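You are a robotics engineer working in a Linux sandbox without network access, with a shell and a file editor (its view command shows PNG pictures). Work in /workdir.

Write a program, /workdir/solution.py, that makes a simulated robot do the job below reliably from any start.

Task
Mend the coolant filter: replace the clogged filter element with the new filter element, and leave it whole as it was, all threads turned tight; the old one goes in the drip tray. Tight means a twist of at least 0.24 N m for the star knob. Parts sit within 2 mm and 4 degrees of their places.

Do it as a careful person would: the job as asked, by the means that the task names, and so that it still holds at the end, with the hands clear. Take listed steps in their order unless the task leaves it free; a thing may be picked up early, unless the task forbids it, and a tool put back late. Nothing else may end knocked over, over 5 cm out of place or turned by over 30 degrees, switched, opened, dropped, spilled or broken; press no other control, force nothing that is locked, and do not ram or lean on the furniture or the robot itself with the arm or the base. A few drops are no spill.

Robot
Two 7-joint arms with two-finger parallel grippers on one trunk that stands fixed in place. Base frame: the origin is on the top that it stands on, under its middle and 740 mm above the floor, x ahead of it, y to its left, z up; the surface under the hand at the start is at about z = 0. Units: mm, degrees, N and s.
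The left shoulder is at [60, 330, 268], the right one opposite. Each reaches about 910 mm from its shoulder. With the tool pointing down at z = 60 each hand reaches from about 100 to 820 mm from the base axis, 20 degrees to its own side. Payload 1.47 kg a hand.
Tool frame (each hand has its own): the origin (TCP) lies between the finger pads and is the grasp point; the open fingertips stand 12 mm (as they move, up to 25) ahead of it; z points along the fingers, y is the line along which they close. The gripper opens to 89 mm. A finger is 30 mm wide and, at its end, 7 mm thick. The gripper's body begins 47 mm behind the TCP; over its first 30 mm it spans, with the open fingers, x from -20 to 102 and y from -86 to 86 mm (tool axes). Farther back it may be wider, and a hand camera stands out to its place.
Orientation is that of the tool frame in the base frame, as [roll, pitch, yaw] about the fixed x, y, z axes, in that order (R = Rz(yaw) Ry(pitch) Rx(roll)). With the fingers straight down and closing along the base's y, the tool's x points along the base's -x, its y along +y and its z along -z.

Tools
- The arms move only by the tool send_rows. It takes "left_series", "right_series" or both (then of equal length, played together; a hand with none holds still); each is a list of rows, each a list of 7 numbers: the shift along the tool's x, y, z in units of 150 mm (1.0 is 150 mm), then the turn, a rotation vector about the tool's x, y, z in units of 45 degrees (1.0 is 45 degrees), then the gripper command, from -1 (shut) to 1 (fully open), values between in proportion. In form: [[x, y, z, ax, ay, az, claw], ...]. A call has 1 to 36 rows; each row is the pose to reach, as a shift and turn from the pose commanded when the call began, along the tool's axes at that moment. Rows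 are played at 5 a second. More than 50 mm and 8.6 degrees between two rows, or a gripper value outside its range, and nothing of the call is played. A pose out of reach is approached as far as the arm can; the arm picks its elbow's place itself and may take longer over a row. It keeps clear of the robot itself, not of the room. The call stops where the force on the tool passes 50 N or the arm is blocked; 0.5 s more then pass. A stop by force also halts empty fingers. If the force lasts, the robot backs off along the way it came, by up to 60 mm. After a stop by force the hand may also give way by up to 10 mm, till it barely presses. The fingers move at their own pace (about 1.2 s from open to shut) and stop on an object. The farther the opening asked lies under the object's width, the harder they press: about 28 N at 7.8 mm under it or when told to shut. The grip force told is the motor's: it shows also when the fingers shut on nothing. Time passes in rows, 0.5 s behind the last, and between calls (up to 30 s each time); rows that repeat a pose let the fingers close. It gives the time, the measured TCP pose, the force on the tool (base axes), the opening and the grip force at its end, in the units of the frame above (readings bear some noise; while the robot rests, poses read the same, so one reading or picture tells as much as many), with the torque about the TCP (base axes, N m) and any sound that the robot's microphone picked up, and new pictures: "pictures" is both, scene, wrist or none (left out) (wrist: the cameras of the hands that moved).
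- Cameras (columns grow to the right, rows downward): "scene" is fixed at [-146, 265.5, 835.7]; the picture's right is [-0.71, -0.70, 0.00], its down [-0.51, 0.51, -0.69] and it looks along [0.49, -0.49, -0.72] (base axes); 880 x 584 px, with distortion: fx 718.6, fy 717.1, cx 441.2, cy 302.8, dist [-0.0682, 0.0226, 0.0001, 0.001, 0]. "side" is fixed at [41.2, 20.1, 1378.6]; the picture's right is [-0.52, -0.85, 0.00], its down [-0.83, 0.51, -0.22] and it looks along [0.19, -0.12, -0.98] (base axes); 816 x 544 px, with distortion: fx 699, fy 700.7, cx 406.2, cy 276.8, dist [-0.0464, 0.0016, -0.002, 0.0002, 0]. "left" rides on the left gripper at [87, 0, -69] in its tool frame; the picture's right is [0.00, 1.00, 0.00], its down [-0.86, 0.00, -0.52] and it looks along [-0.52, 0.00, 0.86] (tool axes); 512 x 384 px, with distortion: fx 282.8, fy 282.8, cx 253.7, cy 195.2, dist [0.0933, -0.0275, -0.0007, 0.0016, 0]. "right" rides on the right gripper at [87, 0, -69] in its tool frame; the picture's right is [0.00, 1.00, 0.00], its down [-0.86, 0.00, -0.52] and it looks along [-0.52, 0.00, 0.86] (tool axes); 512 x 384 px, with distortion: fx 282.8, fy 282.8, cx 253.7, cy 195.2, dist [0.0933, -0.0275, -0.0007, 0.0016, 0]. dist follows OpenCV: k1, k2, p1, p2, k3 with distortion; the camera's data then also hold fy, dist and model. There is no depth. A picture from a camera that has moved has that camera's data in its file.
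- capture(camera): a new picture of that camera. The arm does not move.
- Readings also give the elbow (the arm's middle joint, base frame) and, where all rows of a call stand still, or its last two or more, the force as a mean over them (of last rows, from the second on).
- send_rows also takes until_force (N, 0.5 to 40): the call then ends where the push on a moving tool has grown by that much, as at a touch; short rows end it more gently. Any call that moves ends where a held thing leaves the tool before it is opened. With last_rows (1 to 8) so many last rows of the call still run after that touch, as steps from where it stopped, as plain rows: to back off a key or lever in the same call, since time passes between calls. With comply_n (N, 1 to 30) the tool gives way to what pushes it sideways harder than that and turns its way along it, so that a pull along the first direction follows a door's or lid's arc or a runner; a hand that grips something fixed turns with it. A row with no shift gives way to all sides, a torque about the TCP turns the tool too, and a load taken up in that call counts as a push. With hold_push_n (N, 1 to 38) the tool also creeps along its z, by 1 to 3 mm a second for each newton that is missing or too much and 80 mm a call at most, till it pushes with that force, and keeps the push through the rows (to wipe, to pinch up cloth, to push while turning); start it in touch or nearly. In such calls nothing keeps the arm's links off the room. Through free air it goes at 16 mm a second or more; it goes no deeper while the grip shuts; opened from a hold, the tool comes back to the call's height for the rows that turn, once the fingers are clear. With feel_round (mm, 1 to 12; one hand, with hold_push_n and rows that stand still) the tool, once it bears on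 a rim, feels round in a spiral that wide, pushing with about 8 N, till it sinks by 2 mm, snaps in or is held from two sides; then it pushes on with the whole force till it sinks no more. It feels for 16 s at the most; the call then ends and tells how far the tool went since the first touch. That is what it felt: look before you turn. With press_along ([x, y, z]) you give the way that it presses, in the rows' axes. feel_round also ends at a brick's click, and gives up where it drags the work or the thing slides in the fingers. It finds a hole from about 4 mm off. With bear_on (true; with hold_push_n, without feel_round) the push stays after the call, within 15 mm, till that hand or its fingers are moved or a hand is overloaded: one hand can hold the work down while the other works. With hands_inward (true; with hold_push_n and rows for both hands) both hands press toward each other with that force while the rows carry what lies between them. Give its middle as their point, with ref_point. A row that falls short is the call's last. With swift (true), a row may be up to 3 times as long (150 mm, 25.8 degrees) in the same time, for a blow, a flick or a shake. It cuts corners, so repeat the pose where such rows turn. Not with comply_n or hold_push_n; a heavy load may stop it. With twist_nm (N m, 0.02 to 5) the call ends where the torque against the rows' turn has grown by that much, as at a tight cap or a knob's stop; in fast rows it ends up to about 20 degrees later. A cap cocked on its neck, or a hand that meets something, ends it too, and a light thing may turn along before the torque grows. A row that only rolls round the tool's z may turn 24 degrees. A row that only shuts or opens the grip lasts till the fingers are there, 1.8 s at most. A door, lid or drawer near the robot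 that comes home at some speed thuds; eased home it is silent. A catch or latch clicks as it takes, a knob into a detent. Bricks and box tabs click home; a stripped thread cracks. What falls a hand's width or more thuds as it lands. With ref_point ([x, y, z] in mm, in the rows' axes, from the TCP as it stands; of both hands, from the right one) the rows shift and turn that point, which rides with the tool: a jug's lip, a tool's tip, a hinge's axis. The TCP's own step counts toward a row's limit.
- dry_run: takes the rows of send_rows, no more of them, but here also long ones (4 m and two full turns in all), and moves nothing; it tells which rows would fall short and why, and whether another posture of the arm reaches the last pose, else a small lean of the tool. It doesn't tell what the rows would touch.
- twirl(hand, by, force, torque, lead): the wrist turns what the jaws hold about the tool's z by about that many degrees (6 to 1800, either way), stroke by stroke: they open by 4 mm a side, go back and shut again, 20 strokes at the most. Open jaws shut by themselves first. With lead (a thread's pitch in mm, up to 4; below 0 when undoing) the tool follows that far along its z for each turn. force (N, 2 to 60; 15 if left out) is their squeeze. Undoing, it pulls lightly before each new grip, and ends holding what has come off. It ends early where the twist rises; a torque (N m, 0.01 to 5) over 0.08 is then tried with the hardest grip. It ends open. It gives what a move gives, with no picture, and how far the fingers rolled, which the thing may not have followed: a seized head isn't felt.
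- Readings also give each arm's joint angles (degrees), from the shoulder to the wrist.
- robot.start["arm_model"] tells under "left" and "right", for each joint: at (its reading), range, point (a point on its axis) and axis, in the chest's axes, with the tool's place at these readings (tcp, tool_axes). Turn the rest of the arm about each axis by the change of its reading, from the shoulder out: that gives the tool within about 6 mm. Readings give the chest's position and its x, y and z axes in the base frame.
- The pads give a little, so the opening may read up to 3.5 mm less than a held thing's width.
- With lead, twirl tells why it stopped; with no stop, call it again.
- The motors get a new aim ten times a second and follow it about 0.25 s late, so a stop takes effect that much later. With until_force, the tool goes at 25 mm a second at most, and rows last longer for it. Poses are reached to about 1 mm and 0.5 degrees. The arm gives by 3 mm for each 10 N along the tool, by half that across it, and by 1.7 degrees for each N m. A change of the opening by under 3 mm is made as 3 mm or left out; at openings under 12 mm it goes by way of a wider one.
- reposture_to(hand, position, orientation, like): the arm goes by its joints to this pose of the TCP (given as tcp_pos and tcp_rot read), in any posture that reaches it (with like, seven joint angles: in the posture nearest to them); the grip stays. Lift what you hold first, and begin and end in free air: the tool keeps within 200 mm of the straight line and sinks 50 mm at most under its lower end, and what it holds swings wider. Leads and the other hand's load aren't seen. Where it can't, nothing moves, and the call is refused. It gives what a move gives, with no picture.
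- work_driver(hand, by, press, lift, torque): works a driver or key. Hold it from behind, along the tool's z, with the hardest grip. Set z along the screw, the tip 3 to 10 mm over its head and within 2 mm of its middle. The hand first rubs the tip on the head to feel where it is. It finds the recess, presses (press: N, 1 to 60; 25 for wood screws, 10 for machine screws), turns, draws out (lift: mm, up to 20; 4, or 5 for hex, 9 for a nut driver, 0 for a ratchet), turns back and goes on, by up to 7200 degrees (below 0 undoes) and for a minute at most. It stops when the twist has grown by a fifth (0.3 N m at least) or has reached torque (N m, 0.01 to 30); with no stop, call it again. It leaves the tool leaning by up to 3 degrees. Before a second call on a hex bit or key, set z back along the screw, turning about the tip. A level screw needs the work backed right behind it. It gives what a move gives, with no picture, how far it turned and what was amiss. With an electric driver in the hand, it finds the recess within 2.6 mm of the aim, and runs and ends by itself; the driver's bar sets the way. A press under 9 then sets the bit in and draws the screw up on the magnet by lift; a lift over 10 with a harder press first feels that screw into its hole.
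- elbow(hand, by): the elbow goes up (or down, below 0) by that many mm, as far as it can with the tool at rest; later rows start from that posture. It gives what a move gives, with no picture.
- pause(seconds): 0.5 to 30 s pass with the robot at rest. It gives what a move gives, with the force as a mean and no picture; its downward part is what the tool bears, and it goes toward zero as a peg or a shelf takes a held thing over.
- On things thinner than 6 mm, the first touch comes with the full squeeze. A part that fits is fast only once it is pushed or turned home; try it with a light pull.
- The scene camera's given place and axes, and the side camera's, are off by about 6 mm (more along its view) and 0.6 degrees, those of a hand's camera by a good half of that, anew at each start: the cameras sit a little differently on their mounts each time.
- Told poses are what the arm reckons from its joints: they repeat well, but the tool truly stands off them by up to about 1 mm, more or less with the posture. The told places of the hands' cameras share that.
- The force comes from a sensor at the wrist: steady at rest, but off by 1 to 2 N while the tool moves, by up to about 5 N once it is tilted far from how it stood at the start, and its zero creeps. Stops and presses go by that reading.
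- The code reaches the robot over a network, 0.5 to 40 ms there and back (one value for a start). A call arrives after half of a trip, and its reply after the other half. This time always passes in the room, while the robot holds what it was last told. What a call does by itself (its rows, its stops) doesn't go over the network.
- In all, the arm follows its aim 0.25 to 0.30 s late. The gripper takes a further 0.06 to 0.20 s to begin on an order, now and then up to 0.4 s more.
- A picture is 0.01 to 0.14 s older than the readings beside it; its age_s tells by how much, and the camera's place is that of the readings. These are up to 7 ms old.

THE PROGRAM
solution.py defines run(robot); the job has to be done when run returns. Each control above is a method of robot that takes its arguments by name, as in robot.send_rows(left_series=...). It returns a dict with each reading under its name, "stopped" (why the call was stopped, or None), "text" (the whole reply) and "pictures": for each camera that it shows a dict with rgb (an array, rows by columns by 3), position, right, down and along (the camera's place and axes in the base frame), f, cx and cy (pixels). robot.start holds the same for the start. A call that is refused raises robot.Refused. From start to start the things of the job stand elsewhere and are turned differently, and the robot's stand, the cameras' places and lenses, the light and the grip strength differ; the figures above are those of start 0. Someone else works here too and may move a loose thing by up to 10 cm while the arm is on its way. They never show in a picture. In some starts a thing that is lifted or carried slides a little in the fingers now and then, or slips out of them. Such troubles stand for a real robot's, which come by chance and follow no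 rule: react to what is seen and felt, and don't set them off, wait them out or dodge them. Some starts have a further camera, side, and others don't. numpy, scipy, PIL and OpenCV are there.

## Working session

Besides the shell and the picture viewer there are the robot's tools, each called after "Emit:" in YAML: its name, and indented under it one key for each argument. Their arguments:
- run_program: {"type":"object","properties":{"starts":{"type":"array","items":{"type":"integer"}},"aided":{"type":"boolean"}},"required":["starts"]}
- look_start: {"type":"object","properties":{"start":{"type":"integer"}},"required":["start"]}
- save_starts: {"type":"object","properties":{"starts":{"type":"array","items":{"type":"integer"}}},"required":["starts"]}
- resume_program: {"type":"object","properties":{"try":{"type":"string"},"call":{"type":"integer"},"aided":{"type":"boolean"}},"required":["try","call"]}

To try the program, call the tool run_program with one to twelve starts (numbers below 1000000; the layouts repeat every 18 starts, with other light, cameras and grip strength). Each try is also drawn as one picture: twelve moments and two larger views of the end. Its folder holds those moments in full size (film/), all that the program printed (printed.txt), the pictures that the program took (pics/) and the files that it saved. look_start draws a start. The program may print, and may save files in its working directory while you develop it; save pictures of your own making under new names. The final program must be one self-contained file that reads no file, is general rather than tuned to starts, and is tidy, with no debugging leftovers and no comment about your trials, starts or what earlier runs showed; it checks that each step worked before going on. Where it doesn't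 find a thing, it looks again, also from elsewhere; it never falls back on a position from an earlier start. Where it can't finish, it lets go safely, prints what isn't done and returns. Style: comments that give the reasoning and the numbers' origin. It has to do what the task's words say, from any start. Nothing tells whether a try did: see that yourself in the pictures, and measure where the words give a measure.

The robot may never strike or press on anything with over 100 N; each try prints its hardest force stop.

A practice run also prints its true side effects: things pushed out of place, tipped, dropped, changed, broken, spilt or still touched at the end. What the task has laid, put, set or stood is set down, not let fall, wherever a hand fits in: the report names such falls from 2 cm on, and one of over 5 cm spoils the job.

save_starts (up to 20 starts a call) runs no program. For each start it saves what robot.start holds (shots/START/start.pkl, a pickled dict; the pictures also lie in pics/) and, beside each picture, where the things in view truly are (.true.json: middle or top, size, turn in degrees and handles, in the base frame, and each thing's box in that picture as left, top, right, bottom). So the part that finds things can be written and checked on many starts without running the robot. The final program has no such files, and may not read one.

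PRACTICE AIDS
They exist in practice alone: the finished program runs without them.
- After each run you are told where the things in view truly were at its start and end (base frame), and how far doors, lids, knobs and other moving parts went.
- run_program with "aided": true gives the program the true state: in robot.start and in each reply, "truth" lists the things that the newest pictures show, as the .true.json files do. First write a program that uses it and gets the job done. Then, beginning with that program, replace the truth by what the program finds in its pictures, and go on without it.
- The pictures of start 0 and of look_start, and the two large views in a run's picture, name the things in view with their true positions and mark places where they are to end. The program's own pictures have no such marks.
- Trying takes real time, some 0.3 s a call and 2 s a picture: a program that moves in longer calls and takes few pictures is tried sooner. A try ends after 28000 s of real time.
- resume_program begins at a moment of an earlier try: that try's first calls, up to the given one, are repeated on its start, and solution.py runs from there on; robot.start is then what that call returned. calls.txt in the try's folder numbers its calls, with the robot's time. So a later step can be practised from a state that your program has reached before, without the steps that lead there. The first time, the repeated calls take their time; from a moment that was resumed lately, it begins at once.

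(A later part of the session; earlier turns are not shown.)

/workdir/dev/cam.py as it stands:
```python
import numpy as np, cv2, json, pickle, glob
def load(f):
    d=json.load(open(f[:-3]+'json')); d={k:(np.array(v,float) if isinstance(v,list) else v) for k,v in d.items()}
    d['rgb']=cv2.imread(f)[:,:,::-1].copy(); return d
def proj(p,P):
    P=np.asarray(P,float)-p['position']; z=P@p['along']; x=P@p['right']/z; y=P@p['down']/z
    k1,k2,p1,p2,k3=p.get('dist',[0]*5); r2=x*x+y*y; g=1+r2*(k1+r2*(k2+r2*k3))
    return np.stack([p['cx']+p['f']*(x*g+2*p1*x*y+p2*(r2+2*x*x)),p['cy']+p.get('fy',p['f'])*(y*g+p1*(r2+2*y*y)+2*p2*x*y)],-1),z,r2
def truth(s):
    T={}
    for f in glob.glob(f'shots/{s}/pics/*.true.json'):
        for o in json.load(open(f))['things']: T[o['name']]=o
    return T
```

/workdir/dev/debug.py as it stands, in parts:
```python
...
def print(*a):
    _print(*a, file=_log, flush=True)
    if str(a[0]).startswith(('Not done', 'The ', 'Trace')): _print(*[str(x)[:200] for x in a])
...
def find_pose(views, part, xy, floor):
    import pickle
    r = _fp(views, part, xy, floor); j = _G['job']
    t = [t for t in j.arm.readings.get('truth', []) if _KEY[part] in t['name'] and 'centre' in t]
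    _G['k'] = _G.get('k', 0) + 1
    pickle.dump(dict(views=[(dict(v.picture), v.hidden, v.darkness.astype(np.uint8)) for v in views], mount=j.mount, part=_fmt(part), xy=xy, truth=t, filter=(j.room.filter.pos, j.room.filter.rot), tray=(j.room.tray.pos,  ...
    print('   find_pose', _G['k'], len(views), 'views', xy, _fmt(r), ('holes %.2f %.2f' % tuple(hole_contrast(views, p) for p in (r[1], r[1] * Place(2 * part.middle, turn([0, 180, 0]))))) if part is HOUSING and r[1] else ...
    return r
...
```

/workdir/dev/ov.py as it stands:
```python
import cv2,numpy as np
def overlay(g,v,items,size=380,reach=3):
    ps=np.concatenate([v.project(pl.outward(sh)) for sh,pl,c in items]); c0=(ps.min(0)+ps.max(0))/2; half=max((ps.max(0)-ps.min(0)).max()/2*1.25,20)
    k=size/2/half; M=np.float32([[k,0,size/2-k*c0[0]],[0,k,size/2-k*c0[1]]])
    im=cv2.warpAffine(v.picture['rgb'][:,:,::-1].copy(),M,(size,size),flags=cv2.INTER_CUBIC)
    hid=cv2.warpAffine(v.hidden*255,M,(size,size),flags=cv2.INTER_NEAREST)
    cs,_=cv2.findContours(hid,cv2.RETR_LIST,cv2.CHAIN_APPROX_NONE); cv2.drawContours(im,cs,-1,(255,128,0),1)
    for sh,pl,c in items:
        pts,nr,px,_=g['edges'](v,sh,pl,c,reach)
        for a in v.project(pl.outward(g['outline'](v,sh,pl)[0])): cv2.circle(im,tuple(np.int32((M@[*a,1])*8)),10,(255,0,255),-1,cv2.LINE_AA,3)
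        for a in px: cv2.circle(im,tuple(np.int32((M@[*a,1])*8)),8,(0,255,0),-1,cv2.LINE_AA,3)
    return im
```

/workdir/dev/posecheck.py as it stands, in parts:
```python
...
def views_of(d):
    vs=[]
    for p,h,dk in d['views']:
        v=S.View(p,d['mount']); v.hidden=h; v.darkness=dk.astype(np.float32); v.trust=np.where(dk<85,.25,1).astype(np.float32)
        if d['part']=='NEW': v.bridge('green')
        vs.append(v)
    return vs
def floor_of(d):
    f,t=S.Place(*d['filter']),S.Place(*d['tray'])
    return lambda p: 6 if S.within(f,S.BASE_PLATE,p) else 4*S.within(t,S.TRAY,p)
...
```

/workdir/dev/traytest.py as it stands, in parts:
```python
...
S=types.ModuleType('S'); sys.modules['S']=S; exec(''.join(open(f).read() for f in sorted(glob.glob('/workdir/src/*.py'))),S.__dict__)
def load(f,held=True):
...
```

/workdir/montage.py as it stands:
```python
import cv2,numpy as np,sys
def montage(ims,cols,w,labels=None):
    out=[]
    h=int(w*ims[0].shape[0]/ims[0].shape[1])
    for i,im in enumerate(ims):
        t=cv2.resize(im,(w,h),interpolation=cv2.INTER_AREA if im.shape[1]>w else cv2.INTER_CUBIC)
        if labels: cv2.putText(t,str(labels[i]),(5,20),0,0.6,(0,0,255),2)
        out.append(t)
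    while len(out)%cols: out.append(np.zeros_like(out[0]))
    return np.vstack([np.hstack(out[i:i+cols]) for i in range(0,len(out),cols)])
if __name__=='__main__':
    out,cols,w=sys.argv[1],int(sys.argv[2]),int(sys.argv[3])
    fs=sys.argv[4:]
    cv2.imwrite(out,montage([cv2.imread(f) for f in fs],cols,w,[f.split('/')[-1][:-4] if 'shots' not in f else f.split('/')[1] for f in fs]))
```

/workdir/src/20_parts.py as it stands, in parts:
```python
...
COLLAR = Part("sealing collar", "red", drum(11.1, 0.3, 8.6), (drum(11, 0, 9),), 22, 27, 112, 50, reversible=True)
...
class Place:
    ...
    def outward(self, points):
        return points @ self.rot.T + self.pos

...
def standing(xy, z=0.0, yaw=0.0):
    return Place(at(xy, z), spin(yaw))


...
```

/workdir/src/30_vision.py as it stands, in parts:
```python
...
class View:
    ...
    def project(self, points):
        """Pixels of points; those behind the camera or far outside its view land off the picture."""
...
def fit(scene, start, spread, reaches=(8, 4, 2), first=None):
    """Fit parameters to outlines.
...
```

```bash
cd /workdir && cat dev/t_pose.py; echo ------; cat dev/posecheck.py; echo ------; cat dev/debug.py; echo ------; cat dev/inject.py; echo -----; cat dev/ed.py; nproc
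```

```text
import sys; sys.path.insert(0,'dev')
from common import *
P=dict(KNOB=KNOB,COLLAR=COLLAR,HOUSING=HOUSING,PLATE=PLATE,OLD=OLD,NEW=NEW)
def loadp(f):
    d=pickle.load(open(f,'rb')); views=[]
    for item in d['views']:
        v=View(item[0],d['mount']); v.hidden=item[1]
        if len(item)>2: v.darkness=item[2].astype(np.float32)
        views.append(v)
        if d['part'] in ('KNOB','OLD'): v.trust[cv2.dilate(np.uint8(v.cover(Place(*d['filter']).outward(BASE_PLATE))),np.ones((5,5),np.uint8))>0]=0.25
        if d['part']=='NEW': v.bridge('green')
    fl=Place(*d['filter']); tr=Place(*d['tray'])
    return d,views,(lambda p: 6 if within(fl,BASE_PLATE,p) else 4*within(tr,TRAY,p))
if __name__=='__main__':
  for f in sorted(sum((glob.glob(a) for a in sys.argv[1:]),[])):
    try: d,views,floor=loadp(f)
    except Exception as e: print(f,'old',e); continue
    part=P[d['part']]; t=time.time(); m,p=find_pose(views,part,d['xy'],floor)
    tr=d['truth'][0] if d['truth'] else {}
    print(f[5:],d['part'],len(views),'m %.2f'%m,p and ('tilt %.0f az %.0f mid %s'%(p.tilt,bearing(p.rot[:,2]),p.outward(part.middle).round(1))),'TRUE',tr.get('centre'),tr.get('tilt'),'%.1fs'%(time.time()-t))
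------
import sys,pickle,glob,numpy as np,cv2
sys.path.insert(0,'/workdir/dev')
from traytest import S
def views_of(d):
    vs=[]
    for p,h,dk in d['views']:
        v=S.View(p,d['mount']); v.hidden=h; v.darkness=dk.astype(np.float32); v.trust=np.where(dk<85,.25,1).astype(np.float32)
        if d['part']=='NEW': v.bridge('green')
        vs.append(v)
    return vs
def floor_of(d):
    f,t=S.Place(*d['filter']),S.Place(*d['tray'])
    return lambda p: 6 if S.within(f,S.BASE_PLATE,p) else 4*S.within(t,S.TRAY,p)
if __name__=='__main__':
    d=pickle.load(open('runs/061_start123/pose8.pkl','rb')); vs=views_of(d); r=[]
    m,p=S.find_pose(vs,S.COLLAR,d['xy'],floor_of(d)); print(m,p.pos,p.tilt,d['mount'])
    for v in vs:
        u,w=v.project(S.at(d['xy'],8))[0].astype(int); im=v.picture['rgb'][...,::-1].copy()
        flat=v.cover(S.COLLAR.solid+S.at(p.outward(S.COLLAR.middle),0))
        k=np.dstack([flat*255,v.cover(p.outward(S.COLLAR.solid))*160,v.mask('red')*255]).astype(np.uint8)
        r.append(np.vstack([cv2.resize(x[w-24:w+24,u-24:u+24],(192,192),interpolation=0) for x in (im,k)]))
    cv2.imwrite('v/rim2.png',np.hstack(r))
------


# ======== development logging only
import functools, traceback, time as _time
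np.set_printoptions(precision=1, suppress=True, linewidth=200)
_G = {'depth': 0, 'job': None}
_print, _log = print, open('log.txt', 'w')
def print(*a):
    _print(*a, file=_log, flush=True)
    if str(a[0]).startswith(('Not done', 'The ', 'Trace')): _print(*[str(x)[:200] for x in a])
def _fmt(v):
    if isinstance(v, Part): return v.name.split()[-1].upper() if v not in (OLD, NEW) else ('OLD' if v is OLD else 'NEW')
    if isinstance(v, Place):
        return 'P(%.1f %.1f %.1f y%.0f t%.1f)' % (*v.pos, v.yaw, np.degrees(np.arccos(min(1, abs(v.rot[2, 2])))))
    if isinstance(v, (View, Arm)): return ''
    if isinstance(v, (float, np.floating)): return '%.2f' % v
    if isinstance(v, np.ndarray) and v.size > 4: return '..'
    if isinstance(v, (tuple, list)): return '(' + ' '.join(_fmt(x) for x in v[:4]) + ')' if len(v) < 7 else '..'
    return str(v)[:90]
def _truth(only=None):
    r = _G['job'].arm.readings
    return ' '.join('%s%s/%s/%s' % (t['name'].replace('filter ', '')[:9], [int(c) for c in t['centre']], int(t['yaw']), t.get('tilt')) for t in r.get('truth', []) if 'centre' in t and 'leaf' not in t['name'] and (only is None or only(t)))
def _trace(cls, name, before=False, extra=None):
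    if not hasattr(cls, name): return
    f = getattr(cls, name)
    @functools.wraps(f)
    def g(self, *a, **k):
        if isinstance(self, Job): _G['job'] = self
        pad = ' ' * _G['depth']
        if before: print(pad + '>', name, *[_fmt(x) for x in a], 'call', _G.get('n', 0))
        _G['depth'] += 1
        try: r = f(self, *a, **k)
        except Exception as e:
            print(pad + '!', name, type(e).__name__, str(e)[:150]); raise
        finally: _G['depth'] -= 1
        if not before or extra: print(pad + name, *[_fmt(x) for x in a], '=', _fmt(r), extra(self, r, a) if extra else '')
        return r
    setattr(cls, name, g)
_call = Arm.call
def _logged(self, control, **k):
    _G['n'] = _G.get('n', 0) + 1
    try: r = _call(self, control, **k)
    except self.robot.Refused as e:
        print('   REFUSED', control, str(e)[:200]); raise
    if 'tw' in _G: _G['tw'].append(float(self.reading('torque')[2]))
    x = [l for l in self.readings['text'].split('\n') if not l.startswith(('left_', 'right_', 'chest', 'time_s', 'right joints', 'left joints', 'stopped', 'truth', 'head pan', 'stops so far')) and 'picture' not in l]
    for t in self.readings.get('truth', []) if k.get('pictures') else []:
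        if 'centre' in t and 'leaf' not in t['name']:
            old = _G.setdefault('seen', {}).get(t['name'])
            held = self.load and np.linalg.norm(self.tool.pos - t['centre']) < 60
            _G['seen'][t['name']] = None if held else np.array(t['centre'])
            if not held and (old is None or np.linalg.norm(old - t['centre']) > 3): print('      SEEN' if old is None else '      MOVED', t['name'], t['centre'], 'tilt', t.get('tilt'), old)
    if r or x or control == 'twirl' or control == 'elbow' or 'hold_push_n' in k:
        print(' ' * _G['depth'] + '#%d' % _G['n'], control, 't%.0f' % self.readings['time_s'], _fmt(self.tool), 'op', self.opening, 'F', self.reading('wrist_force'), (r or '').replace('(right hand): the force on the tool changed by as much as was asked', 'TOUCH').split('; the commanded')[0][:150], str(x)[:200] if x else '', self.joints.round().astype(int) if control in ('twirl', 'elbow') else '')
    return r
Arm.call = _logged
for n in ('pick', 'park', 'discard', 'thread', 'unscrew', 'screw_on', 'tighten', 'start_thread'): _trace(Job, n, True)
_trace(Job, 'survey', True, lambda j, r, a: _fmt(j.room.filter) + _fmt(j.room.tray) + _fmt(j.places.get(NEW)) + _fmt(j.room.leaflet))
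_trace(Job, 'calibrate', True, lambda j, r, a: _fmt(j.room.filter) + str(j.mount.round(2).tolist()) + _fmt(j.places[KNOB]))
_KEY = {KNOB: 'knob', COLLAR: 'collar', HOUSING: 'housing', PLATE: 'pressure', OLD: 'clogged', NEW: 'new'}
_trace(Job, 'locate', True, lambda j, r, a: _fmt(j.places[a[0]]) + ' mid %s az %.0f TRUE ' % (j.places[a[0]].outward(a[0].middle), bearing(j.places[a[0]].rot[:, 2])) + _truth(lambda t: _KEY[a[0]] in t['name']))
_trace(Job, 'reach_for', False, lambda j, r, a: _fmt(j.places[a[0]]) + ' q' + str(j.arm.joints.round().astype(int)) + ' lean %.0f' % bearing(-j.arm.tool.rot[2, [2, 0]]))
_trace(Job, 'bring_over', False, lambda j, r, a: ' q' + str(j.arm.joints.round().astype(int)))
_trace(Job, 'seen_on_rod', False, lambda j, r, a: _fmt(j.places.get(a[1])))
for n in ('lower', 'let_go'): _trace(Job, n)
_fp = find_pose
def find_pose(views, part, xy, floor):
    import pickle
    r = _fp(views, part, xy, floor); j = _G['job']
    t = [t for t in j.arm.readings.get('truth', []) if _KEY[part] in t['name'] and 'centre' in t]
    _G['k'] = _G.get('k', 0) + 1
    pickle.dump(dict(views=[(dict(v.picture), v.hidden, v.darkness.astype(np.uint8)) for v in views], mount=j.mount, part=_fmt(part), xy=xy, truth=t, filter=(j.room.filter.pos, j.room.filter.rot), tray=(j.room.tray.pos, j.room.tray.rot)), open('pose%d.pkl' % _G['k'], 'wb'))
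    print('   find_pose', _G['k'], len(views), 'views', xy, _fmt(r), ('holes %.2f %.2f' % tuple(hole_contrast(views, p) for p in (r[1], r[1] * Place(2 * part.middle, turn([0, 180, 0]))))) if part is HOUSING and r[1] else '')
    return r
_ms = Job.measure
def _measure(self, view, part, guess, spread):
    r = _ms(self, view, part, guess, spread)
    if spread == 3: print('   lastlook', _fmt(part), 'match %.2f' % view.match(guess.outward(part.mark), part.colour)[0], 'shift', r and (r.xy - guess.xy))
    return r
Job.measure = _measure
_tg = Job.tighten
def _tighten(self):
    _G['tw'] = []
    try: return _tg(self)
    finally: print('   twists', [round(float(np.mean(_G['tw'][i:i + 6])), 2) for i in range(0, len(_G['tw']), 6)], _G['tw'][-6:], 'op', self.arm.opening); del _G['tw']
Job.tighten = _tighten
_st = Job.strokes
def _strokes(self, way, **k):
    for rolled, stopped in _st(self, way, **k):
        print('   stroke', _G['n'], 't%.0f' % self.arm.readings['time_s'], int(rolled), _fmt(self.arm.tool), 'op', self.arm.opening, 'F', self.arm.reading('wrist_force'), 'Tz', self.arm.reading('torque')[2], self.arm.joints.round().astype(int), (stopped or '')[:60])
        yield rolled, stopped
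Job.strokes = _strokes
_as = Arm.assume
_mv = Arm.move
def _move_logged(self, *a, **k):
    r = _mv(self, *a, **k); _G['q'] = self.joints, self.reading('elbow'), self.tool.pos
    return r
Arm.move = _move_logged
def _assume_logged(self, q):
    _as(self, q)
    if self.load:
        low = (self.tool * self.load[1]).outward(self.load[0].solid)[:, 2].min()
        print('     carry t%.0f' % self.readings['time_s'], self.tool.xy.round(), 'dq %.0f del %.0f dp %.0f' % (np.abs(self.joints - _G['q'][0]).max(), np.linalg.norm(self.reading('elbow') - _G['q'][1]), np.linalg.norm(self.tool.pos - _G['q'][2])), 'foot %.0f' % low)
Arm.assume = _assume_logged
_run = run
def run(robot):
    t = _time.process_time()
    try: _run(robot)
    except Exception: traceback.print_exc(); print(traceback.format_exc()[-1500:])
    print('cpu', round(_time.process_time() - t))
_nr = Job.note_rod
def _note_rod(self, view):
    old, m, p = self.room.filter.xy.copy(), self.mount.copy(), self.places[KNOB].xy
    _nr(self, view)
    res = [(t.xy - self.room.filter.xy) @ t.rot[:2, 1] for t in self.grips]
    print('ROD cal', old, 'felt', self.room.filter.xy, 'seen', p, 'bias(tool)', ((view.camera.rot @ (m - self.mount)[:3]) @ self.grips[0].rot) * 0 + (m - self.mount)[:3] @ np.array([[0,1,0],[-.857,0,-.515],[-.515,0,.857]]), 'res %.2f' % np.std(res), len(res))
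Job.note_rod = _note_rod
------

# ======== development only: let parts fall on purpose, to exercise the recovery
_assume = Arm.assume
def _inj(self, q):
    rng = _G.setdefault('rng', np.random.default_rng(int(self.robot.start['pictures']['scene']['rgb'].sum())))
    _assume(self, q)
    if self.load and _G.get('inj', 0) < INJ_MAX and _G.get('n', 0) > _G.get('next', 0) and rng.random() < INJ_P:
        _G['inj'] = _G.get('inj', 0) + 1; _G['next'] = _G['n'] + 70
        load, self.load = self.load, None
        print('INJ', _fmt(load[0]), _fmt(self.tool))
        tilt = rng.choice([-1, 1]) * rng.uniform(5, 30)
        rows = [[0, 0, -2 * k, 0, tilt * k / 5, 0] for k in range(1, 6)]
        self.send(rows); self.asked = self.gripped + 8; self.send([np.zeros(6)] * 2)
        self.asked = 0; self.send([[0, 0, 0, 0, -tilt * k / 5, 0] for k in range(1, 6)])
        self.load = load
        self.send([np.zeros(6)])
INJ_MAX, INJ_P = 3, 0.13
Arm.assume = _inj
-----
V,A,J,PT='src/30_vision.py','src/40_arm.py','src/50_job.py','src/20_parts.py'
def sub(f, a, b):
    s=open(f).read(); assert s.count(a)==1, (f, a[:50], s.count(a)); open(f,'w').write(s.replace(a,b))
def between(f, a, b, new):
    s=open(f).read(); i=s.index(a); j=s.index(b,i); open(f,'w').write(s[:i]+new+s[j:])
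2
```

```bash
cd /workdir && ls runs/061_start123 runs/061_start130 && grep -v '^ *$' runs/061_start123/printed.txt | head -60; echo; grep -v '^ *$' runs/061_start130/printed.txt | head -60
```

```text
runs/061_start123:
calls.txt
film
film.png
log.txt
pics
pose1.pkl
pose10.pkl
pose11.pkl
pose12.pkl
pose13.pkl
pose2.pkl
pose3.pkl
pose4.pkl
pose5.pkl
pose6.pkl
pose7.pkl
pose8.pkl
pose9.pkl
printed.txt
solution.py

runs/061_start130:
calls.txt
film
film.png
log.txt
pics
pose1.pkl
pose10.pkl
pose11.pkl
pose12.pkl
pose13.pkl
pose14.pkl
pose15.pkl
pose16.pkl
pose17.pkl
pose2.pkl
pose3.pkl
pose4.pkl
pose5.pkl
pose6.pkl
pose7.pkl
pose8.pkl
pose9.pkl
printed.txt
solution.py
Not done: fitting the sealing collar and all that follows it, because the sealing collar may not stand as it should.

Not done: fitting the pressure plate and all that follows it, because the hand can't get at the pressure plate.
```

```bash
cd /workdir && grep -n -E "INJ|find_pose|locate|Trying|reach_for|let_go|bring_over" runs/061_start123/log.txt | cut -c1-220 | tail -80
```

```text
162: reach_for PLATE =  P(331.1 -149.9 0.0 y-0 t0.0) q[ 34  -2   0 158  -1  23 -46] lean 0
170: bring_over ([179.4 -10.2  92. ]) (0) (0) 61 = P(179.6 -9.8 122.9 y60 t0.3)  q[ 67 -22   2 146   1  56   9]
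177: let_go = P(179.1 -11.0 91.5 y-21 t0.4) 
182: reach_for HOUSING =  P(259.9 110.5 0.0 y-0 t0.0) q[ 62  15   3 124  -1  40   6] lean 0
193: bring_over ([179.4 -10.2  30. ]) (0) (0) 123 = P(179.7 -9.7 108.0 y60 t0.0)  q[ 71 -25  -1 141   0  64  10]
200: let_go = P(178.6 -11.1 30.2 y0 t0.5) 
204: reach_for COLLAR =  P(303.8 -231.1 8.4 y25 t89.9) q[ 22  -5   0 161   0  34  -2] lean 10
206: ! bring_over NoRoom the hand has no room
210:INJ COLLAR P(252.2 -199.7 62.0 y78 t37.0)
211: ! bring_over Lost the sealing collar slipped out
213:  Trying again, because the sealing collar slipped out.
214:> locate COLLAR call 431
215:   find_pose 4 4 views [ 249.  -190.1] (0.76 P(251.9 -193.6 8.0 y-51 t89.7)) 
216:locate COLLAR = None P(251.9 -193.6 8.0 y-51 t89.7) mid [ 249.1 -190.1    8.1] az 129 TRUE 
218: reach_for COLLAR =  P(251.9 -193.6 8.0 y-51 t89.7) q[ 27 -12  -2 170  36  33  43] lean 20
225: bring_over .. .. (0.00) 84.15 30 = P(260.3 -167.8 23.6 y120 t70.2)  q[ -30    8   24  152   48   81 -161]
228: let_go = P(250.4 -150.5 23.9 y-60 t0.3) 
230:  Trying again, because the sealing collar may not stand as it should.
231:> locate COLLAR call 470
232:   find_pose 5 4 views [ 245.4 -147.9] (0.75 P(245.5 -146.6 11.9 y107 t90.0)) 
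233:locate COLLAR = None P(245.5 -146.6 11.9 y107 t90.0) mid [ 246.8 -150.9   11.9] az -73 TRUE 
235: reach_for COLLAR =  P(245.5 -146.6 11.9 y107 t90.0) q[ 30 -12  -2 171  65  32  42] lean 30
241: bring_over .. .. (0.00) 76.93 30 = P(260.0 -167.4 26.6 y120 t59.9)  q[   7   -1   -9  156   50   75 -158]
244: let_go = P(250.2 -150.2 15.1 y-60 t0.3) 
246:  Trying again, because the sealing collar may not stand as it should.
247:> locate COLLAR call 507
248:   find_pose 6 4 views [ 245.3 -146. ] (0.77 P(250.1 -148.5 8.1 y-42 t89.6)) 
249:locate COLLAR = None P(250.1 -148.5 8.1 y-42 t89.6) mid [ 246.8 -145.4    8.1] az 138 TRUE 
251: reach_for COLLAR =  P(250.1 -148.5 8.1 y-42 t89.6) q[ 35  -8  -1 165  37  33  43] lean 20
259: bring_over .. .. (0.00) 84.14 30 = P(260.2 -167.7 23.6 y120 t70.2)  q[ -30    8   24  152   48   81 -161]
262: let_go = P(250.0 -150.1 24.0 y-60 t0.6) 
264:  Trying again, because the sealing collar may not stand as it should.
265:> locate COLLAR call 548
266:   find_pose 7 4 views [ 242.2 -153.3] (0.74 P(246.9 -158.8 11.6 y-42 t89.9)) 
267:locate COLLAR = None P(246.9 -158.8 11.6 y-42 t89.9) mid [ 243.5 -155.8   11.6] az 138 TRUE 
269: reach_for COLLAR =  P(246.9 -158.8 11.6 y-42 t89.9) q[ 22  -4   3 162  42  44  31] lean 30
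274: bring_over .. .. (0.00) 77.30 30 = P(260.0 -167.3 26.4 y120 t60.4)  q[  10   -1  -12  156   50   75 -158]
277: let_go = P(250.7 -150.5 24.2 y-60 t0.1) 
279:  Trying again, because the sealing collar may not stand as it should.
280:> locate COLLAR call 583
281:   find_pose 8 4 views [ 254.1 -147.4] (0.76 P(257.2 -150.3 8.6 y-46 t90.0)) 
282:locate COLLAR = None P(257.2 -150.3 8.6 y-46 t90.0) mid [ 254.1 -147.1    8.6] az 134 TRUE 
284: reach_for COLLAR =  P(257.2 -150.3 8.6 y-46 t90.0) q[ 32  -8   1 165  39  32  45] lean 20
291: bring_over .. .. (0.00) 84.08 30 = P(260.0 -167.3 23.6 y120 t70.1)  q[ -28    8   22  152   49   81 -161]
294: let_go = P(250.1 -150.3 24.2 y-60 t0.3) 
296:  Trying again, because the sealing collar may not stand as it should.
297:> locate COLLAR call 622
298:   find_pose 9 4 views [ 254.5 -141.8] (0.76 P(257.5 -148.7 11.9 y-70 t89.2)) 
299:locate COLLAR = None P(257.5 -148.7 11.9 y-70 t89.2) mid [ 255.9 -144.5   12. ] az 110 TRUE 
301: reach_for COLLAR =  P(257.5 -148.7 11.9 y-70 t89.2) q[ 29 -10  -1 168  63  34  41] lean 30
306: bring_over .. .. (0.00) 77.77 30 = P(260.2 -167.7 26.3 y120 t61.1)  q[  13    0  -15  155   50   76 -158]
309: let_go = P(250.2 -150.3 24.4 y-60 t0.4) 
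311:  Trying again, because the sealing collar may not stand as it should.
312:> locate COLLAR call 657
313:   find_pose 10 4 views [ 242.3 -150.9] (0.78 P(239.8 -147.5 8.2 y131 t89.8)) 
314:locate COLLAR = None P(239.8 -147.5 8.2 y131 t89.8) mid [ 242.7 -150.9    8.2] az -49 TRUE 
316: reach_for COLLAR =  P(239.8 -147.5 8.2 y131 t89.8) q[ 34 -10   0 168  41  32  46] lean 20
323: bring_over .. .. (0.00) 83.85 30 = P(260.1 -167.6 23.8 y120 t69.8)  q[ -28    8   22  152   48   81 -161]
326: let_go = P(250.6 -150.2 14.8 y-60 t0.2) 
328:  Trying again, because the sealing collar may not stand as it should.
329:> locate COLLAR call 696
330:   find_pose 11 4 views [ 258.8 -167.6] (0.77 P(263.1 -164.3 8.1 y38 t89.9)) 
331:locate COLLAR = None P(263.1 -164.3 8.1 y38 t89.9) mid [ 259.5 -167.     8.1] az -142 TRUE 
333: reach_for COLLAR =  P(263.1 -164.3 8.1 y38 t89.9) q[ 36   1   3 154   0  46   0] lean 20
341: bring_over .. .. (0.00) 84.04 30 = P(260.1 -167.5 23.7 y120 t70.1)  q[ -26    8   20  152   49   81 -161]
344: let_go = P(250.6 -149.7 23.7 y-60 t0.2) 
346:  Trying again, because the sealing collar may not stand as it should.
347:> locate COLLAR call 737
348:   find_pose 12 4 views [ 243.4 -148.2] (0.76 P(246.1 -155.1 11.9 y112 t89.9)) 
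349:locate COLLAR = None P(246.1 -155.1 11.9 y112 t89.9) mid [ 244.5 -150.9   11.9] az 112 TRUE 
351: reach_for COLLAR =  P(246.1 -155.1 11.9 y112 t89.9) q[ 28 -11  -1 170  62  34  40] lean 30
356: bring_over .. .. (0.00) 77.04 30 = P(259.9 -167.1 26.5 y120 t60.1)  q[  14   -2  -15  156   50   75 -157]
359: let_go = P(250.3 -149.9 23.5 y120 t0.4) 
361:  Trying again, because the sealing collar may not stand as it should.
362:> locate COLLAR call 772
363:   find_pose 13 4 views [ 249.1 -148.7] (0.78 P(253.1 -145.6 8.4 y43 t89.9)) 
364:locate COLLAR = None P(253.1 -145.6 8.4 y43 t89.9) mid [ 249.9 -148.7    8.4] az -137 TRUE 
366: reach_for COLLAR =  P(253.1 -145.6 8.4 y43 t89.9) q[ 43  -6   0 162   0  34   0] lean 10
373: bring_over .. .. (25.00) 73.51 30 = P(258.0 -163.9 27.7 y120 t55.0)  q[   5   -6   -3  158   50   71 -154]
376: let_go = P(250.2 -148.8 20.6 y-60 t25.3) 
```

```bash
cd /workdir && cat dev/traytest.py | head -20; python3 dev/posecheck.py
```

```text
import sys,json,glob,os,re,time,numpy as np,cv2
sys.path.insert(0,'/workdir')
import types
S=types.ModuleType('S'); sys.modules['S']=S; exec(''.join(open(f).read() for f in sorted(glob.glob('/workdir/src/*.py'))),S.__dict__)
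def load(f,held=True):
    j=json.load(open(f[:-4]+'.json')); j['rgb']=cv2.imread(f)[...,::-1].copy()
    v=S.View(j)
    # tool from camera
    R=v.camera.rot; cam=np.array([[0,1,0],[-.857,0,-.515],[-.515,0,.857]]).T
    rot=R@cam.T; tool=S.Place(v.camera.pos-rot@[87,0,-69],rot)
    op=41 if held else 61; half,tip=op/2,S.fingertip(op)
    for side in (-1,1):
        v.hide(tool.outward(np.array([[x, side * (half + out), tip - back] for x in (-16, 16) for out, back in ((-0.5, -1), (9, -1), (-0.5, 60), (40, 60))])))
    if held: v.hide(tool.outward(S.drum(24,4,70)))
    return v,tool
if __name__=='__main__':
    for n in (275,278,281,283,313,316,320,323,351):
        v,tool=load('/workdir/runs/058_start2529/pics/%d_right.png'%n)
        m,p=S.find_tray([v],lambda *a:True)
        print(n,round(m,3),p.xy.round(),round(S.wrap(p.yaw,180)),'true match',np.round(v.match(S.standing((459,-401),0,-66).outward(S.TRAY),'yellow'),3),np.round(v.match(S.standing((459,-401),0,24).outward(S.TRAY),'yellow'),3),tool.pos.round())
0.7649702781145389 [ 257.16311174 -150.32314211    8.63857241] 89.97993427692047 [-0.4272644   1.20553428 -3.82900073  0.14839841  0.53428874 -0.05373664]
```

```bash
cd /workdir && cat > dev/collar.py <<'EOF'
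import sys,pickle,glob,numpy as np,cv2
sys.path.insert(0,'/workdir/dev')
from traytest import S
from posecheck import views_of,floor_of
rows=[]
for f in sorted(glob.glob('runs/*/pose*.pkl')):
    d=pickle.load(open(f,'rb'))
    if d['part']!='COLLAR' or len(d['views'][0])<3: continue
    vs=views_of(d)
    m,p=S.find_pose(vs,S.COLLAR,d['xy'],floor_of(d))
    if not p: continue
    mid=p.outward(S.COLLAR.middle); fl=floor_of(d)(mid)
    tr=d['truth'][0] if d['truth'] else {}
    sh=[]
    for v in vs[:4]:
        x,s=S.fit(lambda x:[(v,S.COLLAR.mark,S.standing(x,fl),'red')],mid[:2],np.array([5,5]),(10,5,2)); sh.append(round(float(s),2))
    print(f[5:],len(vs),'m %.2f tilt %.0f midz %.1f floor %d'%(m,p.tilt,mid[2],fl),sh,tr.get('centre'),tr.get('tilt'),flush=True)
    ims=[]
    for v in vs[:4]:
        u,w=v.project(mid)[0].astype(int); im=cv2.copyMakeBorder(v.picture['rgb'][...,::-1],40,40,40,40,0)
        c=im[w+40-28:w+40+28,u+40-28:u+40+28]
        ims.append(c if c.shape[:2]==(56,56) else np.zeros((56,56,3),np.uint8))
    while len(ims)<4: ims.append(np.zeros((56,56,3),np.uint8))
    t=np.hstack(ims).copy(); cv2.putText(t,'%d t%.0f'%(len(rows),p.tilt),(0,10),0,0.35,(255,0,0)); rows.append(t)
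while len(rows)%5: rows.append(np.zeros_like(rows[0]))
cv2.imwrite('v/collars.png',np.vstack([np.hstack(rows[i:i+5]) for i in range(0,len(rows),5)]))
EOF
time python3 dev/collar.py | nl -v0 -w2
```

```text
 0	025_start103/pose1.pkl 4 m 0.78 tilt 90 midz 11.0 floor 0 [0.41, 0.5, 0.47, 0.5] [300.0, 62.0, 11.0] 90
 1	025_start103/pose3.pkl 4 m 0.78 tilt 0 midz 4.4 floor 0 [1.0, 1.0, 1.0, 1.0] [216.0, 28.0, 5.0] 180
 2	025_start103/pose4.pkl 4 m 0.79 tilt 0 midz 3.5 floor 0 [1.0, 1.0, 1.0, 1.0] [215.0, 14.0, 5.0] 180
 3	025_start107/pose1.pkl 4 m 0.83 tilt 0 midz 3.5 floor 0 [1.0, 1.0, 1.0, 1.0] [450.0, -289.0, 5.0] 180
 4	025_start112/pose2.pkl 4 m 0.82 tilt 0 midz 3.8 floor 0 [1.0, 1.0, 1.0, 1.0] [294.0, 96.0, 5.0] 0
 5	025_start119/pose1.pkl 4 m 0.78 tilt 0 midz 3.8 floor 0 [1.0, 1.0, 1.0, 1.0] [149.0, 26.0, 5.0] 0
 6	030_start1017/pose8.pkl 4 m 0.79 tilt 0 midz 3.4 floor 0 [1.0, 1.0, 1.0, 1.0] [217.0, -287.0, 5.0] 180
 7	030_start123/pose1.pkl 4 m 0.77 tilt 90 midz 7.6 floor 0 [1.0, 1.0, 1.0, 1.0] [330.0, -163.0, 5.0] 0
 8	030_start123/pose4.pkl 4 m 0.78 tilt 0 midz 3.9 floor 0 [1.0, 1.0, 1.0, 1.0] [242.0, -135.0, 5.0] 0
 9	030_start124/pose3.pkl 4 m 0.79 tilt 0 midz 4.0 floor 0 [1.0, 1.0, 1.0, 1.0] [352.0, 86.0, 5.0] 180
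10	030_start125/pose6.pkl 4 m 0.82 tilt 0 midz 4.2 floor 0 [1.0, 1.0, 1.0, 1.0] [689.0, -284.0, 5.0] 0
11	030_start127/pose1.pkl 4 m 0.80 tilt 0 midz 3.8 floor 0 [0.96, 1.0, 1.0, 1.0] [328.0, 4.0, 5.0] 0
12	030_start128/pose5.pkl 4 m 0.80 tilt 0 midz 3.6 floor 0 [1.0, 1.0, 1.0, 1.0] [205.0, 8.0, 5.0] 0
13	030_start129/pose1.pkl 4 m 0.81 tilt 0 midz 4.1 floor 0 [0.99, 1.0, 1.0, 1.0] [171.0, -7.0, 5.0] 180
14	030_start6/pose1.pkl 4 m 0.75 tilt 0 midz 3.5 floor 0 [1.0, 1.0, 1.0, 1.0] [175.0, 48.0, 5.0] 0
15	060_start2244/pose1.pkl 4 m 0.77 tilt 0 midz 4.8 floor 0 [0.99, 1.0, 1.0, 1.0] None None
16	061_start123/pose1.pkl 4 m 0.77 tilt 90 midz 8.4 floor 0 [1.0, 1.0, 1.0, 1.0] None None
17	061_start123/pose10.pkl 4 m 0.78 tilt 90 midz 8.2 floor 0 [1.0, 1.0, 1.0, 1.0] None None
18	061_start123/pose11.pkl 4 m 0.77 tilt 90 midz 8.1 floor 0 [1.0, 1.0, 1.0, 1.0] None None
19	061_start123/pose12.pkl 4 m 0.76 tilt 90 midz 11.9 floor 0 [0.54, 0.43, 0.49, 0.55] None None
20	061_start123/pose13.pkl 4 m 0.78 tilt 90 midz 8.4 floor 0 [1.0, 1.0, 1.0, 1.0] None None
21	061_start123/pose4.pkl 4 m 0.76 tilt 90 midz 8.1 floor 0 [1.0, 1.0, 1.0, 1.0] None None
22	061_start123/pose5.pkl 4 m 0.75 tilt 90 midz 11.9 floor 0 [0.54, 0.43, 0.57, 0.54] None None
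23	061_start123/pose6.pkl 4 m 0.77 tilt 90 midz 8.1 floor 0 [1.0, 1.0, 1.0, 1.0] None None
24	061_start123/pose7.pkl 4 m 0.74 tilt 90 midz 11.6 floor 0 [0.51, 0.53, 0.51, 0.67] None None
25	061_start123/pose8.pkl 4 m 0.76 tilt 90 midz 8.6 floor 0 [1.0, 1.0, 1.0, 1.0] None None
26	061_start123/pose9.pkl 4 m 0.76 tilt 89 midz 12.0 floor 0 [0.51, 0.45, 0.5, 0.46] None None
27	061_start131/pose2.pkl 4 m 0.79 tilt 0 midz 3.7 floor 0 [0.99, 1.0, 1.0, 1.0] None None
real	0m36.446s
user	0m33.892s
sys	0m0.696s
```

```bash
cd /workdir && grep -n -E "INJ|find_pose|locate |Trying|reach_for|let_go|bring_over|calibrate|survey" runs/061_start130/log.txt | cut -c1-200 | tail -90 | head -60
```

```text
133: reach_for PLATE =  P(290.1 3.6 0.0 y0 t0.0) q[ 60  10  -4 142   1  28  55] lean -0
139:INJ PLATE P(275.9 179.2 66.6 y55 t0.7)
140: ! bring_over Lost the pressure plate slipped out
142:  Trying again, because the pressure plate slipped out.
143:> locate PLATE call 309
144:   find_pose 3 4 views [278.4 220.3] (0.84 P(279.1 220.9 14.2 y-116 t0.1)) 
145:locate PLATE = None P(279.1 220.9 14.2 y-116 t0.1) mid [279.1 220.9   7.2] az -116 TRUE 
147: reach_for PLATE =  P(279.1 220.9 14.2 y-116 t0.1) q[53 49  2 82 39 69 50] lean 40
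149: ! bring_over NoRoom the hand has no room
156: bring_over .. .. (90.00) 69.80 30 = P(291.7 90.2 28.0 y-120 t49.7)  q[  47   60   27   56  -16  118 -168]
159: let_go = P(283.8 76.1 20.2 y150 t89.8) 
161:  Trying again, because the pressure plate may not stand as it should.
162:> locate PLATE call 352
163:   find_pose 4 4 views [263.   40.6] (0.87 P(262.0 42.3 14.1 y-156 t0.1)) 
164:locate PLATE = None P(262.0 42.3 14.1 y-156 t0.1) mid [262.   42.3   7.1] az 24 TRUE 
166: reach_for PLATE =  P(262.0 42.3 14.1 y-156 t0.1) q[ 47  32   0 110  27  71  26] lean 40
168: ! bring_over NoRoom the hand has no room
174: bring_over .. .. (90.00) 70.00 30 = P(291.7 90.3 27.9 y-120 t50.0)  q[  48   60   26   56  -15  118 -169]
177: let_go = P(283.6 76.9 20.6 y149 t89.8) 
179:  Trying again, because the pressure plate may not stand as it should.
180:> locate PLATE call 393
181:   find_pose 5 4 views [266.9  40.8] (0.87 P(265.6 42.5 14.1 y-18 t0.0)) 
182:locate PLATE = None P(265.6 42.5 14.1 y-18 t0.0) mid [265.6  42.5   7.1] az 162 TRUE 
184: reach_for PLATE =  P(265.6 42.5 14.1 y-18 t0.0) q[60 42  2 92 -2 86  0] lean 40
186: ! bring_over NoRoom the hand has no room
195: bring_over .. .. (90.00) 69.93 30 = P(292.0 90.9 28.0 y-120 t49.9)  q[  48   60   26   55  -15  118 -169]
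198: let_go = P(283.0 76.7 19.3 y150 t90.0) 
200:  Trying again, because the pressure plate may not stand as it should.
201:> locate PLATE call 440
202:   find_pose 6 4 views [267.6  44.2] (0.88 P(266.3 46.0 14.1 y-3 t0.0)) 
203:locate PLATE = None P(266.3 46.0 14.1 y-3 t0.0) mid [266.3  46.    7.1] az 177 TRUE 
205: reach_for PLATE =  P(266.3 46.0 14.1 y-3 t0.0) q[60 42  1 92  2 86  2] lean 40
207: ! bring_over NoRoom the hand has no room
213: bring_over .. .. (90.00) 70.08 30 = P(291.9 90.6 27.9 y-120 t50.1)  q[  48   61   25   54  -14  119 -170]
216: let_go = P(283.9 76.7 20.1 y150 t89.7) 
218:  Trying again, because the pressure plate may not stand as it should.
219:> locate PLATE call 481
220:   find_pose 7 4 views [268.7  52.4] (0.87 P(270.5 54.4 14.0 y-48 t0.1)) 
221:locate PLATE = None P(270.5 54.4 14.0 y-48 t0.1) mid [270.5  54.4   7. ] az 132 TRUE 
223: reach_for PLATE =  P(270.5 54.4 14.0 y-48 t0.1) q[64 44  0 89 -5 87 -6] lean 40
225:  Trying again, because the fingers did not close on the pressure plate.
226:> locate PLATE call 507
227:   find_pose 8 4 views [313.4  10.4] (0.82 P(321.3 0.3 15.4 y-155 t0.6)) 
228:locate PLATE = None P(321.3 0.3 15.4 y-155 t0.6) mid [321.3   0.3   8.4] az -155 TRUE 
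230: ! reach_for Lost the hand can't get at the pressure plate
232:  Trying again, because the hand can't get at the pressure plate.
233:> locate PLATE call 528
234:   find_pose 9 4 views [312.3  11. ] (0.86 P(321.3 0.2 15.8 y-158 t0.5)) 
235:locate PLATE = None P(321.3 0.2 15.8 y-158 t0.5) mid [321.4   0.2   8.8] az 22 TRUE 
237: ! reach_for Lost the hand can't get at the pressure plate
239:  Trying again, because the hand can't get at the pressure plate.
240:> locate PLATE call 549
241:   find_pose 10 4 views [312.5  11.2] (0.86 P(321.5 0.1 15.5 y-165 t1.5)) 
242:locate PLATE = None P(321.5 0.1 15.5 y-165 t1.5) mid [321.3   0.1   8.5] az -165 TRUE 
244: ! reach_for Lost the hand can't get at the pressure plate
246:  Trying again, because the hand can't get at the pressure plate.
247:> locate PLATE call 570
248:   find_pose 11 4 views [312.6  11.2] (0.83 P(321.5 0.1 15.5 y-157 t0.2)) 
249:locate PLATE = None P(321.5 0.1 15.5 y-157 t0.2) mid [321.5   0.1   8.5] az -157 TRUE 
251: ! reach_for Lost the hand can't get at the pressure plate
```

View /workdir/runs/061_start130/film.png

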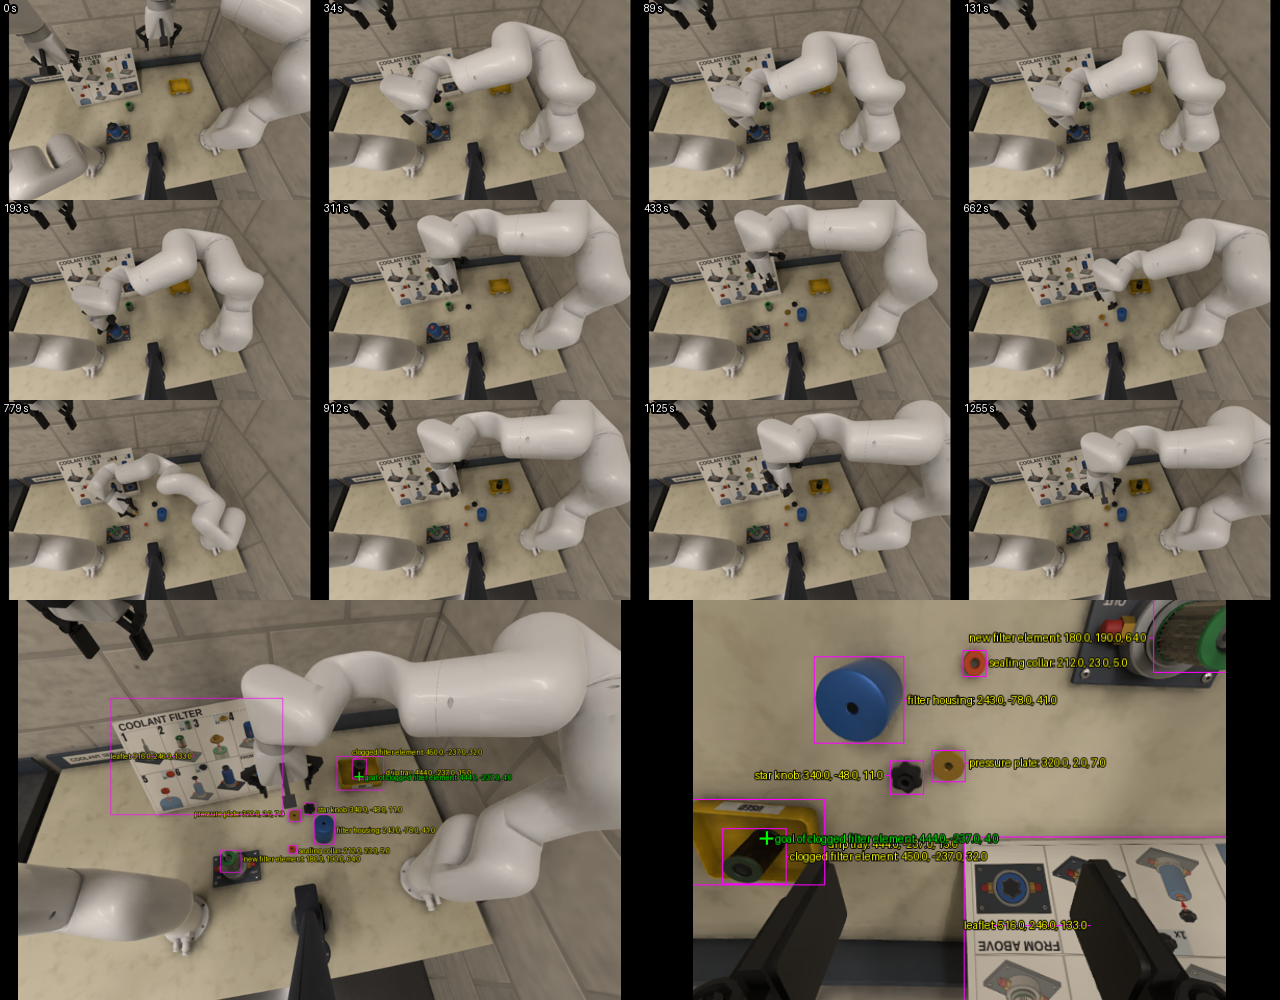

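```bash
cd /workdir && ls dev shots | head -80; cat dev/common.py | head -40; grep -n -E "^survey|^calibrate|let_go|park" runs/061_start130/log.txt | head -24 | cut -c1-220
```

```text
dev:
aim.py
brief.sh
cam.py
collar.py
common.py
debug.py
ed.py
fake.py
fall.sh
inject.py
lib0.py
mkprobe.sh
noside.py
ov.py
posecheck.py
slips.py
t_balls.py
t_cal.py
t_cal2.py
t_coarse.py
t_col.py
t_crop.py
t_crop2.py
t_dark.py
t_f2.py
t_f3.py
t_plan.py
t_pose.py
t_right.py
t_shape.py
t_shape2.py
t_shape3.py
t_sp2.py
t_spot.py
t_survey.py
t_w.py
traytest.py
traytest2.py
traytest3.py
v_pose.py
vis.py
x1.py
x2.py
x3.py
x4.py
x5.py
x6.py
x7.py

shots:
0
1
10
1008
1009
1010
1011
1012
1013
1014
1015
1016
1017
1018
1019
1020
1021
1022
1023
1024
1025
11
12
13
14
15
16
17
2
import sys,time,pickle,glob; sys.path.insert(0,'dev'); sys.path.insert(0,'.')
exec(''.join(open(f).read() for f in sorted(glob.glob('/workdir/src/*.py'))))
from cam import load
from montage import montage
from ov import overlay
np.set_printoptions(precision=2,suppress=True,linewidth=190)
CAM=Place(np.array([87,0,-69.]),np.array([[0,1,0],[-.8572,0,-.515],[-.515,0,.8572]]).T)
def toolof(p): return Place(p['position'],np.array([p['right'],p['down'],p['along']]).T)*CAM.inverse()
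class FA:
    def __init__(s,p,op): s.tool=toolof(p); s.opening=op; s.load=None
def vw(run,n,op,m):
    p=load(f'runs/{run}/pics/{n:03d}_right.png'); return Job.masked(type('J',(),{'mount':m}),p,FA(p,op))
3:survey = None P(178.8 186.7 0.0 y0 t0.0)P(445.7 -237.9 0.0 y-2 t0.0)P(343.8 109.8 0.0 y0 t0.0)P(515.0 250.0 0.0 y2 t0.0)
5:calibrate = None P(180.3 189.2 0.0 y0 t0.0)[-0.17, 0.99, -1.75, -0.08, 0.01, 0.06]P(180.2 189.2 121.0 y0 t0.0)
46:> park call 129
51:! park Lost the star knob slipped out
60:> park call 162
69: let_go = P(209.7 20.5 0.1 y-40 t0.3) 
74:> park call 187
83: let_go = P(240.5 -79.3 0.2 y-70 t0.0) 
88:> park call 210
93:! park Lost the pressure plate slipped out
111: let_go = P(446.3 -237.5 4.0 y-80 t0.2) 
128: let_go = P(179.7 188.7 36.0 y40 t1.6) 
148:> park call 335
159: let_go = P(283.8 76.1 20.2 y150 t89.8) 
160:! park Lost the pressure plate may not stand as it should
167:> park call 378
177: let_go = P(283.6 76.9 20.6 y149 t89.8) 
178:! park Lost the pressure plate may not stand as it should
185:> park call 419
198: let_go = P(283.0 76.7 19.3 y150 t90.0) 
199:! park Lost the pressure plate may not stand as it should
206:> park call 466
216: let_go = P(283.9 76.7 20.1 y150 t89.7) 
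217:! park Lost the pressure plate may not stand as it should
```

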